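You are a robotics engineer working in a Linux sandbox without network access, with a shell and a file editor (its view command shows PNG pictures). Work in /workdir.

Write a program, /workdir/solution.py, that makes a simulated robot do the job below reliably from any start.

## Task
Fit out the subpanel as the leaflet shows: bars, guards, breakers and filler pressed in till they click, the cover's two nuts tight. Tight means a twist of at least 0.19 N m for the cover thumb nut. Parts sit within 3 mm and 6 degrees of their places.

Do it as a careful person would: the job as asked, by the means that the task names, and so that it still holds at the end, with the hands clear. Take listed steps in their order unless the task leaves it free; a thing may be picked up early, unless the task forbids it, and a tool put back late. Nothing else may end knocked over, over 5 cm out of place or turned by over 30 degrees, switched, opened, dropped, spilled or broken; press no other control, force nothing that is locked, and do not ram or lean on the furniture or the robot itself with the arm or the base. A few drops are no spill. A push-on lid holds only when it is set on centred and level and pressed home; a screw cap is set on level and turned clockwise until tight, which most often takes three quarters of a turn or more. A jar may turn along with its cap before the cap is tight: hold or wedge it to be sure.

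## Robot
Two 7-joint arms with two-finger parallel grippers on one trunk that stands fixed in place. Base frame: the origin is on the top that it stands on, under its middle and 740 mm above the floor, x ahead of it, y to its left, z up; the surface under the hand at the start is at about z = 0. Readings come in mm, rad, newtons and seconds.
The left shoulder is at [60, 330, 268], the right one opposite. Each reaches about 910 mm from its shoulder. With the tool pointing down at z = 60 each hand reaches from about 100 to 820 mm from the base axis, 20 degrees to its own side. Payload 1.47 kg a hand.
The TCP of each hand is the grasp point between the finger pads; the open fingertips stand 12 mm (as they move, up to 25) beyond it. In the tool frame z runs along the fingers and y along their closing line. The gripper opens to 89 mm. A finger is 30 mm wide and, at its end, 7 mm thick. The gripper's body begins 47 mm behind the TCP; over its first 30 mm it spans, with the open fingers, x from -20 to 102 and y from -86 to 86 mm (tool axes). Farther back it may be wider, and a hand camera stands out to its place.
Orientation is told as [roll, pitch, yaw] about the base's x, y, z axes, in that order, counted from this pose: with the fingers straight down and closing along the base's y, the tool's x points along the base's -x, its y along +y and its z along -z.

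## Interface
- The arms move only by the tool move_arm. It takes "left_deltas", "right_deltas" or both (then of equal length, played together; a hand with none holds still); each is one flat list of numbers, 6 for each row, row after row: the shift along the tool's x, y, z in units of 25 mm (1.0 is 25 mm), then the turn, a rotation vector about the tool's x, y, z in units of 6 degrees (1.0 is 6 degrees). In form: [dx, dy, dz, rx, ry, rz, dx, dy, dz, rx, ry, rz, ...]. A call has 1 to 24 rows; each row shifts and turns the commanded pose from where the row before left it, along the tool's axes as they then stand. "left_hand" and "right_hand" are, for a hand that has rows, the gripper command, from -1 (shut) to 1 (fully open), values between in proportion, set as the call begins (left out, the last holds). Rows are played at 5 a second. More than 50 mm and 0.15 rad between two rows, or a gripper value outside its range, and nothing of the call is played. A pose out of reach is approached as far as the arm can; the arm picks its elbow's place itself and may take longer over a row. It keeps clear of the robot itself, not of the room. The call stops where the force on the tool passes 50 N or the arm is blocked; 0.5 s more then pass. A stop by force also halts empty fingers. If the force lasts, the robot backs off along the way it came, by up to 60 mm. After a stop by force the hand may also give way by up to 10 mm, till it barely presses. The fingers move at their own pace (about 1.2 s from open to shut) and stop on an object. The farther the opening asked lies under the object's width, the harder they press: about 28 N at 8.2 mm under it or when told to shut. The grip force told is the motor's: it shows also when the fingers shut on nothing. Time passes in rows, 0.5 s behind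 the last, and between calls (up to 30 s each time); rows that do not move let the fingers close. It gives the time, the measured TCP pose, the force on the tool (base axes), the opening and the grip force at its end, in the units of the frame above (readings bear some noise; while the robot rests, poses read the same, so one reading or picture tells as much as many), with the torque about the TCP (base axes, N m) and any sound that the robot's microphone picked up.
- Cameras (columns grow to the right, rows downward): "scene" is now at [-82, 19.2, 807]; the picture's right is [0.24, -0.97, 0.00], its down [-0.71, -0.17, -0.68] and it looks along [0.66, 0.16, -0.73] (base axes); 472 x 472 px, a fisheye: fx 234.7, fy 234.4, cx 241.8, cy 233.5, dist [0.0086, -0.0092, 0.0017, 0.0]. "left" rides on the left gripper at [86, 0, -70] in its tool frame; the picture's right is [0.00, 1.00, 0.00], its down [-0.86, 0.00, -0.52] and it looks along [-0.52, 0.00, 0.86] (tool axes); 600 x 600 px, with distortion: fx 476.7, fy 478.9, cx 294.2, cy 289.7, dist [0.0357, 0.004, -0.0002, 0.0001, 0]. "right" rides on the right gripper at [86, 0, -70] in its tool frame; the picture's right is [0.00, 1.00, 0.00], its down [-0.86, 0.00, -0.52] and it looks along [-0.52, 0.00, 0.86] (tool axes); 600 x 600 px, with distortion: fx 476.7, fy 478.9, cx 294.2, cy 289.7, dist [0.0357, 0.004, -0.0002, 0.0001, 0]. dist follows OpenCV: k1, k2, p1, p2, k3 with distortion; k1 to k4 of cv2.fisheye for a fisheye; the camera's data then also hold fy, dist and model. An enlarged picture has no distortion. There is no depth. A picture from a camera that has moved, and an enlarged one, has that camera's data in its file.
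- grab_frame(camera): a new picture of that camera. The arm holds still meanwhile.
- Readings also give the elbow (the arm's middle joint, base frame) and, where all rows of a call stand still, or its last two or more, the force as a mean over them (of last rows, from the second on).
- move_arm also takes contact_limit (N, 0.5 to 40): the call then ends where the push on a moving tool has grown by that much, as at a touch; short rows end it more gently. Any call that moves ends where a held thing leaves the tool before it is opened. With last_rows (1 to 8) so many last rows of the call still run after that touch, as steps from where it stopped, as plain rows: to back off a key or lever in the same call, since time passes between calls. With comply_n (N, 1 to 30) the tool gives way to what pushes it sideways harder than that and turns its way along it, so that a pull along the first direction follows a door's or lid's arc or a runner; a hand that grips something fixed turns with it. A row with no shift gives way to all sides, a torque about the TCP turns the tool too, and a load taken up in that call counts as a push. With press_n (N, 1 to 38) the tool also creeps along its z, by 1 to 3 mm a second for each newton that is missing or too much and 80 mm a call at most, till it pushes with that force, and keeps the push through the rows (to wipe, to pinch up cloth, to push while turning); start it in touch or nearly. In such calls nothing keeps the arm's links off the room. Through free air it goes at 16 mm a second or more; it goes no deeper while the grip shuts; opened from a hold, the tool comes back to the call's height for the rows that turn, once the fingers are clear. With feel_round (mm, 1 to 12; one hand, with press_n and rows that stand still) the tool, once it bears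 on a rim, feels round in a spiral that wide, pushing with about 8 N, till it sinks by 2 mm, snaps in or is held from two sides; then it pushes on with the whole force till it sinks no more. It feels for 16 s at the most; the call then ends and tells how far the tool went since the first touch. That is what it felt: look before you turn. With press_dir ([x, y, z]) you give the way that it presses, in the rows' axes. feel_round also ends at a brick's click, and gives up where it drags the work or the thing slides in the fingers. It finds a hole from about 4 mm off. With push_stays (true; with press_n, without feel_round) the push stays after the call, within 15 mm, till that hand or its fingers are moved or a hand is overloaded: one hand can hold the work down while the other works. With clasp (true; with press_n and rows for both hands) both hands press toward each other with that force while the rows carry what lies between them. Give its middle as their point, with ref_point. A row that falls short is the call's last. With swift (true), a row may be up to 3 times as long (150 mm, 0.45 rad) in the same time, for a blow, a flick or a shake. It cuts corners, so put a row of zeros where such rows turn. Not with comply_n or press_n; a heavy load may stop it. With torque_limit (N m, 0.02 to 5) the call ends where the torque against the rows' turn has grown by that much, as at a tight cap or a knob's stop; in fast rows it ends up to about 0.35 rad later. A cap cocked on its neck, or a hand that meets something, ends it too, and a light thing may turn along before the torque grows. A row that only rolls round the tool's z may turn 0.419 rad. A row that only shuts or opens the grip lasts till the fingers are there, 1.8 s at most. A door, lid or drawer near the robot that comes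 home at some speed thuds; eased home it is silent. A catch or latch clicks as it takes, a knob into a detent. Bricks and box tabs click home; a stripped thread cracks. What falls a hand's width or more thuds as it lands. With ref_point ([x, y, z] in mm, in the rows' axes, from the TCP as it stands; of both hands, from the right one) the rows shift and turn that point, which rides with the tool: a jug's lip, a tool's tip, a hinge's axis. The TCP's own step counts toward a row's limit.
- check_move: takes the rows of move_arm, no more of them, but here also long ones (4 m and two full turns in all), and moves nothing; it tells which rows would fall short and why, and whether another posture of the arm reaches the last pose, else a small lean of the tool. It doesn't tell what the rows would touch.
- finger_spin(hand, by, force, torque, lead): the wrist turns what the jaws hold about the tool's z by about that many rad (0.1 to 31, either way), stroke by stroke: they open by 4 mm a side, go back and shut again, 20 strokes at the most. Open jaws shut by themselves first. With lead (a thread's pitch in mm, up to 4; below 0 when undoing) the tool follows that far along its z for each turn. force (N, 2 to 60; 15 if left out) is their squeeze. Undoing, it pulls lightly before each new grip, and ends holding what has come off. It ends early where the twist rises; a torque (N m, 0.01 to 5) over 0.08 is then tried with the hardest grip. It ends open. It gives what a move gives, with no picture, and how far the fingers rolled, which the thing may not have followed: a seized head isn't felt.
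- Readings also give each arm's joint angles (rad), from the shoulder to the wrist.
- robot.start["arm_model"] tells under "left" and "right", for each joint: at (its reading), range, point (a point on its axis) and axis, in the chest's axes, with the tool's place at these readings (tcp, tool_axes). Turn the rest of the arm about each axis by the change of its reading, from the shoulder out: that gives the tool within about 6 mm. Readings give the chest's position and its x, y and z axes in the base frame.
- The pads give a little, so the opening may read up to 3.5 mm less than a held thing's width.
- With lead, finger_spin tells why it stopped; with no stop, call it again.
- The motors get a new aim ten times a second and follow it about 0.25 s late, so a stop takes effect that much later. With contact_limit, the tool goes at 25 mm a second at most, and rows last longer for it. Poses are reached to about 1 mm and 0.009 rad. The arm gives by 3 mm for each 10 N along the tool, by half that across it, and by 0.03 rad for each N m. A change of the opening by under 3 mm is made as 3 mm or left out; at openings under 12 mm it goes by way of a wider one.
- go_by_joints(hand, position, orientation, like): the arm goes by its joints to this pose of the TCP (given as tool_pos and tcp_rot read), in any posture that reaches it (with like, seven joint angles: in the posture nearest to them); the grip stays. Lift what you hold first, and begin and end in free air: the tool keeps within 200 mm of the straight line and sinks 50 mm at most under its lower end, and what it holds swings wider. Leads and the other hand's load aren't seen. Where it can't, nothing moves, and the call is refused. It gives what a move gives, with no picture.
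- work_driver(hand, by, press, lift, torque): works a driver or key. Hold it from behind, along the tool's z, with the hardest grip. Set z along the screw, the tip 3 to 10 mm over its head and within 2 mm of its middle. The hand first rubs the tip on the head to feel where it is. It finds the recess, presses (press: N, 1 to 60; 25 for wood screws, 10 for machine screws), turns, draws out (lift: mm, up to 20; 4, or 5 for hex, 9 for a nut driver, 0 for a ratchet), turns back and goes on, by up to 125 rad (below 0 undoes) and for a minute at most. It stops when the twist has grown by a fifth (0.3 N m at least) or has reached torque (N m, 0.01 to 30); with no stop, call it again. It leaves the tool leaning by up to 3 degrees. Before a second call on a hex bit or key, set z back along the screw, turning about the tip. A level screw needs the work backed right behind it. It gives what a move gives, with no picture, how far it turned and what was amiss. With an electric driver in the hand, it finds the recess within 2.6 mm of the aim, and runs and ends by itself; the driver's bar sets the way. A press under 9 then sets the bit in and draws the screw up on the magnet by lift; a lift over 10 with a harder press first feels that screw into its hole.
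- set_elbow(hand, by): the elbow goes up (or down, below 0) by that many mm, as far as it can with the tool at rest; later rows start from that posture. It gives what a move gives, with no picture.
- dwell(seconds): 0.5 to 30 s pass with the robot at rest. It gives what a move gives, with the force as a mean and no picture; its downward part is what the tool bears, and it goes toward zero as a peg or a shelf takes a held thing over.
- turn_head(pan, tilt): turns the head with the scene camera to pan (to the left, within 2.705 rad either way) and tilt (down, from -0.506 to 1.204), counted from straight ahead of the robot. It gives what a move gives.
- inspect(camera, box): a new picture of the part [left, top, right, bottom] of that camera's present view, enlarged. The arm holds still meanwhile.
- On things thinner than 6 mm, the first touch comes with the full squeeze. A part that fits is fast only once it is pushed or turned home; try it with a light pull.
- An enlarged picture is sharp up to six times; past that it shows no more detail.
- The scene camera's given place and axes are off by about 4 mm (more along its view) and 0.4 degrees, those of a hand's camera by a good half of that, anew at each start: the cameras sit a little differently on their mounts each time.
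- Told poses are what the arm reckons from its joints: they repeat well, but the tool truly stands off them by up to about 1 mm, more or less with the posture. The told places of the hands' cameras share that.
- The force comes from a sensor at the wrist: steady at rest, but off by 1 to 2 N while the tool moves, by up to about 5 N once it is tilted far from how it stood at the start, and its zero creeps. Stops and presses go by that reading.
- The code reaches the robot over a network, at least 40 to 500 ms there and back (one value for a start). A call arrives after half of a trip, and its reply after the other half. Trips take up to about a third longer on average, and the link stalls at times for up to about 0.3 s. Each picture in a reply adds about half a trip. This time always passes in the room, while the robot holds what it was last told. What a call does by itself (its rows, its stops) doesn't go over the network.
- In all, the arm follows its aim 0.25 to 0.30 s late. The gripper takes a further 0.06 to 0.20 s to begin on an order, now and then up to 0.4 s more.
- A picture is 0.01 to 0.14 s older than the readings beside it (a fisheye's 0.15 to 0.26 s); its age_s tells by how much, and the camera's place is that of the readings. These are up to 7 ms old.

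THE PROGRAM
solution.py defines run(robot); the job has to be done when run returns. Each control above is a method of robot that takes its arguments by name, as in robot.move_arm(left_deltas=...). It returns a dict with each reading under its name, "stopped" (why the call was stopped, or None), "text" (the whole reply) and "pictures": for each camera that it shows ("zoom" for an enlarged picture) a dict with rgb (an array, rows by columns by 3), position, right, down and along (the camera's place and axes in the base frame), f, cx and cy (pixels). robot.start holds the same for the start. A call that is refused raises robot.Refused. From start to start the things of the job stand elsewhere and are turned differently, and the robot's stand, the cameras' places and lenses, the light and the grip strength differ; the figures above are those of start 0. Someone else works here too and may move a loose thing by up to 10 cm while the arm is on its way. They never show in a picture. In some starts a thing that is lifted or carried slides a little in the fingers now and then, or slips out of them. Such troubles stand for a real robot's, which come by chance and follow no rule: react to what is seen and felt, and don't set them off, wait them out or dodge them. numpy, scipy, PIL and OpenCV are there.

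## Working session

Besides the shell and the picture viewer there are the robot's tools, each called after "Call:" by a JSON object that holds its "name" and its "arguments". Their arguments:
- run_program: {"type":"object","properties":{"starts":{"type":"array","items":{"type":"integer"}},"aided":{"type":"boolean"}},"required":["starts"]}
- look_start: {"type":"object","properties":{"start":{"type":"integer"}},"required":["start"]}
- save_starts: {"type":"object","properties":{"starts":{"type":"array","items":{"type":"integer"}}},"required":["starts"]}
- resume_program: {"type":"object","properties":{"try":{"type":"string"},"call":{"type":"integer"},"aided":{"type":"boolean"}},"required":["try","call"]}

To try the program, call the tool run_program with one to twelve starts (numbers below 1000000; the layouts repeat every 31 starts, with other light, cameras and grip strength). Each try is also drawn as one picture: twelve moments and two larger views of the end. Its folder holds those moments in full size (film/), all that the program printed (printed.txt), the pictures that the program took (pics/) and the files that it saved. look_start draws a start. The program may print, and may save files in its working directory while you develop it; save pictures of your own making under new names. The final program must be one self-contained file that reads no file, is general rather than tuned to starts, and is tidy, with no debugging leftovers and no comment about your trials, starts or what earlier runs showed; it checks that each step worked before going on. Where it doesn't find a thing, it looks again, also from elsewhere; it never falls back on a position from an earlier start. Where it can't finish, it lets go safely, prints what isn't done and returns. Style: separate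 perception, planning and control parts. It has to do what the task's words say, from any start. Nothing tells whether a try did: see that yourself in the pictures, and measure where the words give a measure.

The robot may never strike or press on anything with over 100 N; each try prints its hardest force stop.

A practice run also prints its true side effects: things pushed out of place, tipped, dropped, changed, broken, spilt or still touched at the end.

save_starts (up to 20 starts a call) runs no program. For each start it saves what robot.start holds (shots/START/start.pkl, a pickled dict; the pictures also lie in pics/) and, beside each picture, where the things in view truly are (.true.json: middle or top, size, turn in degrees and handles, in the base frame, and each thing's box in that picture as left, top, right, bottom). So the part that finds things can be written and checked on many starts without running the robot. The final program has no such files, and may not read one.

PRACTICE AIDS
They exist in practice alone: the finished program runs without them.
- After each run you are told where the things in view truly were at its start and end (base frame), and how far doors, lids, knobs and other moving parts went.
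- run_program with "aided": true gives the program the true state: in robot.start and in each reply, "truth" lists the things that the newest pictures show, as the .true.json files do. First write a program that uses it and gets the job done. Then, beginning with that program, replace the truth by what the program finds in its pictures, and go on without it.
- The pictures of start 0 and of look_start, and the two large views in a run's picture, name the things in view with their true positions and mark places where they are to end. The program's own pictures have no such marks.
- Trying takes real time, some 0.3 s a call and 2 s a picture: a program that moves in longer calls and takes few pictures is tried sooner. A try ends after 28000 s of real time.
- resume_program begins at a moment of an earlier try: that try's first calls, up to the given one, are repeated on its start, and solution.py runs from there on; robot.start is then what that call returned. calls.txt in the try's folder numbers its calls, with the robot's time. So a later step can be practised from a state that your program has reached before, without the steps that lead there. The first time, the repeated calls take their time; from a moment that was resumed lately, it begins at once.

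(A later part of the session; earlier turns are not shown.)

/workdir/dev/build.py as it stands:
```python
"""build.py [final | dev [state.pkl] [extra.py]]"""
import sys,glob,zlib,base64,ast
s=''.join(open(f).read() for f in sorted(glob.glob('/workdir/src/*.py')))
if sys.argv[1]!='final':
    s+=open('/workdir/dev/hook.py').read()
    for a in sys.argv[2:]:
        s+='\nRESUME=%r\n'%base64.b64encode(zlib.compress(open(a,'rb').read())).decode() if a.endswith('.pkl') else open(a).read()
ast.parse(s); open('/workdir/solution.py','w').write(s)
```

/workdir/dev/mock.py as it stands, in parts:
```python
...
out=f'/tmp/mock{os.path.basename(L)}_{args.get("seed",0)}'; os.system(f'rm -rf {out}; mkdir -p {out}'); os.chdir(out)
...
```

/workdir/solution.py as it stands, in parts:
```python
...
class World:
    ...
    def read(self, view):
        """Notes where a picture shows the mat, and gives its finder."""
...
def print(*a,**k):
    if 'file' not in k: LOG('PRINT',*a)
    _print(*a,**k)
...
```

```bash
cd /workdir; cat src/d_scene.py
```

```text
# =============================================================================
# Perception, part 2: which things lie where on the mat
# =============================================================================

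TINTS = np.array([[1 / 3, 1 / 3, 1 / 3], [-0.85, 1, -0.15], [0, 1, -1]], np.float32).T  # lightness, green, yellow

# How each paint differs from the mat beside it, and by how much that varies, in the tints above
PAINTS = {
    "dark": ((-0.46, -0.18, -0.19), (0.28, 0.05, 0.08)),
    "steel": ((-0.4, -0.17, -0.2), (0.4, 0.05, 0.08)),
    "grey": ((0.52, -0.16, -0.21), (0.2, 0.05, 0.07)),
    "white": ((0.78, -0.16, -0.17), (0.25, 0.05, 0.07)),
    "silver": ((0.45, -0.14, -0.19), (0.4, 0.07, 0.08)),
    "brass": ((0.12, -0.24, 0.52), (0.4, 0.07, 0.14)),
    "yellow": ((0.25, -0.14, 0.92), (0.35, 0.06, 0.27)),
    "button": ((0.1, -0.15, 0.4), (0.5, 0.08, 0.4)),
    "blue": ((0.0, 0.12, -0.72), (0.3, 0.12, 0.15)),
    "red": ((-0.12, -0.93, -0.1), (0.3, 0.2, 0.1)),
}


def paint_cost(paint, colour, trust_in_light=1.0):
    middle, spread = PAINTS[paint]
    return float(((colour - middle) / spread) ** 2 @ (trust_in_light, 1, 1))


def first(entry):
    return entry[0]


class Thing:
    def __init__(self, kind, T, loose=True):
        self.kind, self.pose, self.loose = kind, T, loose
        self.troubles = 0  # how often a move with it went wrong
        self.doubted = False  # whether it may lie otherwise than it seemed
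        self.revisions = 0  # how often its pose was corrected since it was last put down

    @property
    def middle(self):
        return apply(self.pose, self.kind.middle)

    @property
    def corners(self):
        return apply(self.pose, self.kind.shape.corners)

    @property
    def on_mat(self):
        """Whether it lies on the bare mat in one of its rests."""
        rest = self.kind.rests[self.kind.rest_of(self.pose)]
        return self.corners[:, 2].min() < 3 and abs(self.middle[2] - apply(rest, self.kind.middle)[2]) < 1.5


def telltale(view, kind, T):
    """For a bar: 1 if its top in this pose shows the row of screws, -1 if it is bare, 0 if it is out of sight."""
    if kind not in BARS:
        return 0.0
    screws, eye, ramp = round(kind.shape.high[0] / 7), apply(inverse(T), view.pose[:3, 3]), unit(np.arange(28) - 13.5)[:, None]
    ripples = []
    for y, z in itertools.product((-3, 0, 3), (16.4, 17)):
        line = np.array([(x, y, 17) for x in np.arange(0.25 - 7 * screws, 7 * screws, 0.5)])
        points = apply(T, line + (z - 17) * Z)
        pixels = view.project(points)
        seen = view.inside(pixels) & ~view.blocked(points, (kind.shape, T)) & ~kind.shape.hides(eye, line, -0.1)
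        rows = view.sample(pixels).reshape(screws, 28, 3)[seen.reshape(screws, 28).all(1)]  # one row for each screw
        if len(rows) > 1:
            rows = rows - rows.mean(1, keepdims=True) - ramp * (rows * ramp).sum(1, keepdims=True)
            ripples.append(((rows.sum(0) ** 2).sum() - (rows ** 2).sum()) / (28 * len(rows) * (len(rows) - 1)))
    return float(np.clip(math.sqrt(max(0, *ripples)) / 0.015 - 2, -1, 1)) if ripples else 0.0


class Finder:
    """Explains what a picture shows against the mat, by the outlines, edges and colours of things."""

    def __init__(self, view, mat):
        """mat: about what tints the mat has for this camera, if that is known."""
        self.view = view
        colour = np.log(cv2.GaussianBlur(view.rgb.astype(np.float32), (0, 0), 0.8) + 8) @ TINTS
        some = colour[::4, ::4].reshape(-1, 3)
        if mat is None:  # whatever the camera's colour cast, the mat is the greenest large thing
            mat = np.median(some[some[:, 1] >= np.percentile(some[:, 1], 75)], 0)
        for _ in range(5):
            alike = (np.abs(some - mat) < (9, 0.07, 0.14)).all(1)
            if alike.mean() > 0.15:
                mat = np.median(some[alike], 0)
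        self.mat, self.colour = mat, colour - mat
        self.glare = (view.rgb.max(2) >= 225) & (self.colour[..., 0] > 0.5)
        self.bare = (np.hypot(self.colour[..., 1] / 0.085, self.colour[..., 2] / 0.17) < 1) & ~self.glare
        self.hidden = np.pad(np.zeros(np.subtract(self.bare.shape, 4), bool), 2, constant_values=True)
        for shape, T in view.blockers:
            self.hidden |= view.outline(shape.solids, T, 5)
        self.bare &= ~self.hidden
        self.filled = np.where(self.bare, -1, ~self.hidden).astype(np.float32)  # 1: a thing, -1: the mat, 0: can't tell

    def scale(self, point):
        """Pixels for each mm at this point."""
        return self.view.f / max(apply(inverse(self.view.pose), point)[2], 50)

    def explain(self, thing, margin=3.0):
        covered = self.view.outline(thing.kind.shape.solids, thing.pose, 1 + margin * self.scale(thing.pose[:3, 3]))
        self.filled[covered & (self.filled > 0)] = 0

    def guesses(self, kind, rest, at, yaws=None):
        """(score, pose) of the two ways in which a thing near this pixel would fill its outline best."""
        view, height = self.view, apply(rest, kind.middle)[2]
        spot = view.ground(at, height)
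        cell = max(1.4, kind.radius / 24) * self.scale(spot)
        half = 48 if kind.radius > 25 else 24
        grid = np.mgrid[-half:half, -half:half].T * cell + at
        window = view.sample(grid, cv2.blur(self.filled, (math.ceil(cell),) * 2)) * view.inside(grid, 0)
        spectrum = cv2.dft(window.astype(np.float32))
        if yaws is None:
            yaws = np.arange(0, 2 * math.pi / (kind.repeat if rest[2, 2] > 0.9 else 1) - 1e-3, 10 * DEG)
        solids, scores, poses, reach = kind.shape.solids[:8], [], [], round(0.45 * half)
        corners, ends = apply(rest, np.vstack(solids)), np.cumsum([len(solid) for solid in solids])[:-1]
        for yaw in yaws:
            inside = np.zeros(window.shape, np.uint8)
            for outline in np.split((view.project(apply(flat(*spot[:2], yaw), corners)) - at) / cell + half, ends):
                fill(inside, outline)
            kernel = (1.5 * inside - 0.5 * widen(inside, 3)).astype(np.float32)
            score = cv2.idft(cv2.mulSpectrums(spectrum, cv2.dft(kernel), 0, conjB=True), flags=cv2.DFT_SCALE | cv2.DFT_REAL_OUTPUT)
            _, best, _, where = cv2.minMaxLoc(np.roll(score, reach, (0, 1))[:2 * reach + 1, :2 * reach + 1])
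            scores.append(best / max(np.abs(kernel).sum(), 1))
            poses.append(flat(*view.ground(at + (np.array(where) - reach) * cell, height)[:2], yaw) @ rest)
        peaks = np.nonzero((scores >= np.roll(scores, 1)) & (scores >= np.roll(scores, -1)))[0]
        return sorted(((scores[k], poses[k]) for k in peaks), key=first, reverse=True)[:2]

    def shares(self, kind, T):
        """What share of a thing's outline shows something, shows the mat, and spills over its border."""
        view, scale = self.view, self.scale(apply(T, kind.middle))
        inside = view.outline(kind.shape.solids, T)
        core = widen(inside, -1 - 0.7 * scale) > 0
        ring = (widen(inside, 2 + 3.5 * scale) > 0) & (widen(inside, 1 + 1.2 * scale) == 0)
        in_view = view.inside(view.project(apply(T, kind.shape.middle))).mean()
        if not core.any() or not ring.any():
            return 0.0, 0.0, 0.0
        return in_view * (self.filled[core] > 0).mean(), in_view * self.bare[core].mean(), (self.filled[ring] > 0).mean()

    def colours(self, kind, T):
        """The colour that each paint of a thing shows, against the mat round it."""
        view = self.view
        labels = np.zeros(view.size[::-1], np.uint8)
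        far = [-norm(apply(T, solid.mean(0)) - view.pose[:3, 3]) for solid in kind.shape.solids]
        for k in np.argsort(far):
            fill(labels, view.project(apply(T, kind.shape.solids[k])), 1 + kind.paints.index(kind.paints[k]))
        near = (widen(labels, 12) > 0) & self.bare
        light = np.percentile(self.colour[near, 0], 70) if near.any() else 0.0
        colours = {}
        for paint in set(kind.paints):
            k = kind.paints.index(paint)
            rows, columns = np.nonzero((widen(labels == 1 + k, -1) > 0) & ~self.glare)
            pixels = np.transpose([columns, rows])[::1 + len(rows) // 100]
            pixels = pixels[~view.blocked(view.ground(pixels, apply(T, kind.shape.solids[k].mean(0))[2]), (kind.shape, T))]
            if len(pixels) >= 6:
                colours[paint] = np.median(self.colour[pixels[:, 1], pixels[:, 0]], 0) - (light, 0, 0)
        return colours

    def discord(self, kind, T):
        """How badly the colours suit such a thing."""
        return min(20.0, sum(min(paint_cost(paint, colour), 14) for paint, colour in self.colours(kind, T).items()))

    def best_sort(self, kind, T, bias=0.0):
        """The kind, among those of this shape, that the colours suit best."""
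        sorts = SLIM_BREAKERS if kind in SLIM_BREAKERS else [kind]
        return min(sorts, key=lambda sort: self.discord(sort, T) - bias * (sort is kind))

    def rate(self, kind, T, reach=4.0):
        """Fits a thing that rests on the table near this pose; gives (merit, thing)."""
        T, match = fit_on_table([self.view], kind, T, reach)
        shown, bare, spill = self.shares(kind, T)
        merit = match.support - 2 * bare - 0.7 * spill - 0.02 * self.discord(kind, T) - 2 * max(0, 0.7 - shown)
        return merit + 0.1 * telltale(self.view, kind, T), Thing(kind, T)

    def identify(self, at, kinds, likely=(), most=6):
        """(merit, thing) for what lies at this pixel, or None. likely: (kind, rest number) pairs besides the usual."""
        half = max(3, round(5 * self.scale(self.view.ground(at))))
        patch = tuple(slice(max(0, int(k) - half), max(0, int(k)) + half) for k in at[::-1])
        if self.glare[patch].mean() < 0.3:
            colour = np.median(self.colour[patch], (0, 1))
            kinds = [kind for kind in kinds if min(paint_cost(paint, colour, 0.2) for paint in kind.paints) < 20]
        ways = [(kind, number) for kind in kinds for number in range(len(kind.rests))]
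        rated = []
        for odd in (False, True):
            guesses = [(score, kind, T) for kind, number in ways if odd == (number >= kind.usual and (kind, number) not in likely)
                       for score, T in self.guesses(kind, kind.rests[number], at) if score > 0.4]
            guesses = [(score - 0.01 * self.discord(kind, T), kind, T) for score, kind, T in sorted(guesses, key=first, reverse=True)[:4 * most]]
            guesses.sort(key=first, reverse=True)
            for score, kind, T in guesses[:most]:
                if score > guesses[0][0] - 0.15:
                    merit, thing = self.rate(kind, T)
                    rated.append((merit - 0.12 * odd, thing))
            if rated and max(map(first, rated)) > 0.3:
                break
        if not rated:
            return None
        best = max(rated, key=first)[1]
        kind = self.best_sort(best.kind, best.pose)
        return max((self.rate(kind, best.pose @ alias) for alias in [np.eye(4)] + kind.aliases), key=first)


def fit_on_table(views, kind, T, reach=0.0):
    """The pose, slid and turned on the table, in which a thing lies best on the pictures' edges."""
    middle = apply(T, kind.middle)
    start = shift(-middle[0], -middle[1]) @ T

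    def placed(x):
        return flat(middle[0] + x[0], middle[1] + x[1], x[2]) @ start
    size = max(reach, 2.0)
    match = Match([(view, kind.shape, lambda x, back=inverse(view.pose): back @ placed(x)) for view in views],
                  (size, size, size / kind.radius if kind.repeat < 24 or abs(T[2, 2]) < 0.9 else 1e-4))
    if reach:
        match.search(reach, 500)
    return placed(match.refine().x), match


CELL = 2.0
CORNER = np.array([-200.0, -900.0])
CELLS = np.mgrid[:500, :1000].transpose(1, 2, 0) * CELL + CORNER  # the x and y of each cell of the maps


def cells(points):
    """The index into the maps of the cells under these points."""
    index = np.rint((np.asarray(points)[..., :2] - CORNER) / CELL).astype(int)
    return np.clip(index[..., 0], 0, 499), np.clip(index[..., 1], 0, 999)


def stamp(grid, points, value=1):
    fill(grid, ((np.asarray(points)[:, :2] - CORNER) / CELL)[:, ::-1], value)


def blobs(mask):
    """(area in square mm, mask) of each connected patch of a map."""
    count, labels, stats, _ = cv2.connectedComponentsWithStats(mask.astype(np.uint8))
    return [(stats[k, cv2.CC_STAT_AREA] * CELL ** 2, labels == k) for k in range(1, count)]


class World:
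    """What is known of the table: its things, where the mat was seen, and what is there but unexplained."""

    def __init__(self, columns):
        self.things, self.box, self.mats = list(columns), None, {}
        self.fitted = []  # the things that sit in the box
        self.puzzles = []  # spots where something was seen from near by but not made out
        self.clear, self.strange, self.suspect, self.table, self.inland = np.zeros((5,) + CELLS.shape[:2], bool)

    def of_kind(self, kind):
        return [thing for thing in self.things if thing.kind is kind and thing.loose]

    def read(self, view):
        """Notes where a picture shows the mat, and gives its finder."""
        finder = Finder(view, self.mats.get(view.camera))
        self.mats[view.camera] = finder.mat
        self.clear |= self._spread(view, finder.bare) > 0.9
        solid = [patch for area, patch in blobs(widen(self.clear, -5)) if area > 6000]
        if solid:
            table = np.zeros(self.table.shape, np.uint8)
            stamp(table, CELLS[np.any(solid, 0)])
            self.table, self.inland = widen(table, 5) > 0, widen(table, -3) > 0
        return finder

    @staticmethod
    def _spread(view, image):
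        """An image of the picture's size, laid out on the table."""
        pixels = view.project(np.dstack([CELLS, np.zeros(CELLS.shape[:2])]))
        return view.sample(pixels, image.astype(np.float32)) * view.inside(pixels)

    def prepare(self, finder, but=None):
        """Leaves in a finder only what is on the table and is not a known thing; gives each pixel's place."""
        view = finder.view
        ground = view.ground(np.mgrid[:view.size[0], :view.size[1]].T)
        finder.filled[~self.table[cells(ground)]] = 0
        for thing in self.things:
            if thing is not but:
                finder.explain(thing, 3 if thing.kind in PARTS + [BOX, COVER] else 12)
        return ground

    @staticmethod
    def _seeds(finder, ground, thinnest, area=True):
        """(pixel, radius in mm) of the thickest unexplained patches, one after the other."""
        view = finder.view
        size = ((ground - view.pose[:3, 3]) @ view.pose[:3, 2]) / view.f
        todo = (area & (size < 2.5)).astype(np.uint8)
        for _ in range(40):
            todo[finder.filled <= 0] = 0
            _, radius, _, at = cv2.minMaxLoc((cv2.distanceTransform(todo, cv2.DIST_L2, 3) * size).astype(np.float32))
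            if radius < thinnest:
                return
            yield np.array(at, float), radius
            cv2.circle(todo, at, round(max(1.6 * radius, 14) / size[at[::-1]]), 0, -1)

    def find_large(self, kind, finders, near=None):
        """Looks for the box, the cover or (near a given pose) the leaflet; adds it if it is found."""
        guesses, yaws = [], None if near is None else heading(near[:, 0]) + np.arange(-10, 11, 5) * DEG
        for finder in finders:
            seeds = [at for at, _ in itertools.islice(self._seeds(finder, self.prepare(finder), 25), 6)]
            for at in seeds if near is None else [finder.view.project(apply(near, kind.middle))]:
                if finder.view.inside(at, -200):
                    guesses += [(score, T, finder) for score, T in finder.guesses(kind, kind.rests[0], at, yaws)[:1]]
        rated = []
        for _, rough, finder in sorted(guesses, key=first, reverse=True)[:3]:
            for _, T in finder.guesses(kind, kind.rests[0], finder.view.project(apply(rough, kind.middle)), yaws):
                T, match = fit_on_table([finder.view], kind, fit_on_table([finder.view], kind, T, 20)[0], 4)
                _, bare, spill = finder.shares(kind, T)
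                rated.append((match.support - 2 * bare - 0.3 * spill, Thing(kind, T, loose=kind is COVER)))
        merit, thing = max(rated, key=first, default=(0, None))
        if merit < 0.15:
            return None
        self.things.append(thing)
        return thing

    def station(self, points):
        """Which points lie where this job's parts belong: beside the box and not at the next job."""
        return apply(inverse(self.box.pose), points)[..., 0] < 380

    def _recheck(self, finder):
        """Follows the loose things that a picture shows a little moved, and forgets those that are gone."""
        for thing in [thing for thing in self.things if thing.loose and thing.on_mat]:
            shown, bare, _ = finder.shares(thing.kind, thing.pose)
            gone = bare > 0.3
            if not gone and shown + bare > 0.85 and finder.scale(thing.middle) > 0.9:
                T, match = fit_on_table([finder.view], thing.kind, thing.pose, 5)
                gone = match.support <= 0.3 and bare > 0.08
                if match.support > 0.3:
                    thing.pose = T
            if gone:
                self.things.remove(thing)
                self.forget(thing.middle, 110 + thing.kind.radius)

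    def update(self, finder, closer=None):
        """Brings the things and the maps up to date by a picture; closer(point) gives an enlarged view of what is new."""
        view = finder.view
        self._recheck(finder)
        if closer and not any(thing.kind is COVER for thing in self.things):
            self.find_large(COVER, [finder])
        ground, shown = self.prepare(finder), self._spread(view, ~finder.hidden) > 0.9
        if closer:
            self.suspect &= ~shown
        patience = len(self.puzzles) + 6 if closer else 0
        for at, radius in self._seeds(finder, ground, 3, self.station(ground) & self.inland[cells(ground)]):
            point, found = view.ground(at, 10), None
            if 3.5 < radius < 45 and len(self.puzzles) < patience and sum(norm(point - spot) < 20 for spot in self.puzzles) < 3:
                near = self.enlarged(closer(point))
                found = near.identify(near.view.project(point), PARTS)
                if not found or found[0] < (0.22 if norm(at - view.centre) < 70 else 0.42):
                    self.puzzles.append(point)
                    found = None
            if found:
                self.things.append(found[1])
                finder.explain(found[1])
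            elif radius < 45:
                self.suspect |= norm(CELLS - point[:2]) < 10
        self.clear |= self._spread(view, finder.bare) > 0.9
        self.strange[shown] = (widen(widen(self._spread(view, finder.filled) > 0.9, -2), 2) > 0)[shown]
        self.strange &= self.inland & ~self.clear

    def forget(self, point, radius):
        """Takes the mat round a point as unseen."""
        self.clear &= norm(CELLS - point[:2]) > radius
        self.puzzles[:] = [spot for spot in self.puzzles if norm((spot - point)[:2]) > radius]

    def puzzles_near(self, point):
        """The separate spots, the nearest first, where something still isn't made out."""
        spots = []
        for spot in sorted(self.puzzles, key=lambda spot: norm(spot - point)):
            if all(norm(spot - other) > 50 for other in spots + [thing.middle for thing in self.things if thing.loose]):
                spots.append(spot)
        return spots

    def enlarged(self, view, but=None):
        finder = Finder(view, self.mats[view.camera])
        self.prepare(finder, but)
        return finder

    def unexplored(self, visited):
        """The middle of the place that is most likely to hold a part not yet found, or None."""
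        covered = np.zeros(self.clear.shape, np.uint8)
        for thing in self.things:
            stamp(covered, thing.corners)
        spots = np.dstack([CELLS, np.zeros(CELLS.shape[:2])])
        todo = self.inland & self.station(spots) & (widen(covered, 3) == 0)
        for spot in visited:
            todo &= norm(spots - spot) > 70
        for mask in (self.strange & todo, self.suspect & todo, ~self.clear & todo):
            mask = widen(mask, -3)
            if mask.any():
                return spots[np.unravel_index((cv2.blur(mask.astype(np.float32), (90, 90)) * mask).argmax(), mask.shape)]
        return None


def calibrate(views, things):
    """Corrects the box's pose and finds a camera's mount, from pictures of the box and the things in it."""
    centre = things[0].pose

    def moved(x):
        return centre @ flat(*x[:3]) @ inverse(centre)
    match = Match([(view, thing.kind.shape, lambda x, view=view, T=thing.pose: inverse(view.told @ nudge(x[3:])) @ moved(x) @ T)
                   for view in views for thing in things], (5, 5, 0.02, 2, 2, 3, 0.004, 0.004, 0.004))
    match.search(12).search(3).refine((0.8, 0.5, 0.3, 0.3))
    return moved(match.x), nudge(match.x[3:]), match


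def fit_in_hand(view, kind, held, reach):
    """The pose in the tool's frame of a thing that may have slid and turned between the pads.

    Its distance from the camera shows poorly, so it is taken to have changed no more than its place across the sight.
    """
    back = inverse(view.pose) @ view.tool
    sight = unit((apply(held, kind.middle) - CAMERA[:3, 3]) * (1, 0, 1))

    def fit(start, reach, depth):
        def slid(x):
            return about_pads(nudge(np.append(x[:3] @ [np.cross(Y, sight), Y, sight], x[3:]))) @ start
        spread = np.multiply((1, 0.15, 0, 0.006, 0.03, 0.006), reach / 2) + (0, 0, depth, 0, 0, 0)
        match = Match([(view, kind.shape, lambda x: back @ slid(x))], spread).search(reach).refine()
        return slid(match.x), match

    T, match = fit(held, reach, 0.3)
    if abs(match.x[0]) > 1.2:
        T, match = fit(held, reach, abs(match.x[0]) / 2)
    for start, freedom, margin in [(held, reach, 0.12)] + [(T @ slide, 4, 0.05) for slide in kind.slides]:
        other = fit(start, freedom, freedom / 2)
        if other[1].support > match.support + margin:
            T, match = other
    return T, match


def fit_near(views, things, about, spread, reach):
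    """The shift by which things stand off their poses, all together, as seen near a point."""
    about = pose(about)

    def moved(x):
        return about @ nudge(x) @ inverse(about)
    match = Match([(view, thing.kind.shape, lambda x, back=inverse(view.pose), T=thing.pose: back @ moved(x) @ T)
                   for view in views for thing in things], spread)
    return moved(match.search(reach).refine().x), match


def fit_lying(view, kind, T, reach):
    """How well a thing that lies near this pose fits the picture, and the pose in which it does."""
    spread = np.multiply((1, 1, 0, 0, 0, 1 / kind.radius if kind is not NUT else 1e-4), reach / 2) + (0, 0, 0.8, 0.003, 0.003, 0)
    change, match = fit_near([view], [Thing(kind, T)], apply(T, kind.middle), spread, reach)
    return match.support + 0.1 * telltale(view, kind, change @ T), change @ T


def fit_box(view, things, about):
    return fit_near([view], things, about, (1.0, 1.0, 0.7, 0.003, 0.003, 0.004), 3)
```

```bash
cd /workdir; sleep 200; tail -n 8 /tmp/mock21.txt /tmp/mock22.txt; pgrep -fa mock.py
```

```text
==> /tmp/mock21.txt <==
left 0 failed [] calls 739 clock 1558.6787616113297 real 158
MOCK END 21 loose: [] cpu 157

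==> /tmp/mock22.txt <==
MOCK slip blue breaker [440.52 165.42  12.  ]
blue breaker in bay 3: the part slipped out of the fingers
MOCK moved blue breaker [302.05 369.78  12.  ]
MOCK moved blue breaker [271.49 359.76  12.  ]
blue breaker in bay 6: the part has moved
MOCK moved blue breaker [213.59 325.98  12.  ]
blue breaker in bay 6: the part has moved
MOCK moved blue breaker [227.1  353.89  12.  ]
```

```bash
cd /workdir; for i in $(seq 40); do pgrep -f "mock.py 22" >/dev/null || break; sleep 5; done; tail -n 4 /tmp/mock22.txt; python3 dev/build.py final; python3 -c "
import ast,random
src=open('solution.py').read(); ast.parse(src); print(len(src.splitlines()),'lines', 'open(' in src, 'pickle' in src, 'truth' in src)
r=random.SystemRandom(); out=[]
while len(out)<12:
    s=r.randrange(2000,1000000)
    if all(s%31!=o%31 for o in out): out.append(s)
print(out,[s%31 for s in out])
"; head -30 solution.py; cp solution.py /workdir/dev/final_batchD.py; cp -r src src_bak12
```

```text
MOCK moved ground fault breaker [131.53 -49.94  12.  ]
ground fault breaker in bay 7: the part has moved
left 0 failed [] calls 905 clock 2008.939321487065 real 475
MOCK END 22 loose: [] cpu 475
2564 lines False False False
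[861203, 936787, 670133, 743234, 654085, 340408, 27676, 946409, 237671, 588369, 181741, 670978] [23, 29, 6, 9, 16, 28, 24, 10, 25, 20, 19, 14]
import contextlib
import functools
import gc
import itertools
import math
from collections import Counter, namedtuple

import cv2
import numpy as np
from scipy.spatial import ConvexHull
from scipy.spatial.transform import Rotation

# =============================================================================
# Geometry: millimetres and radians; a pose is a 4 x 4 matrix
# =============================================================================

X, Y, Z = np.eye(3)
DEG = math.pi / 180


def pose(position=(0, 0, 0), rotation=np.eye(3)):
    T = np.eye(4)
    T[:3, :3], T[:3, 3] = rotation, position
    return T


def shift(x=0.0, y=0.0, z=0.0):
    return pose((x, y, z))
```

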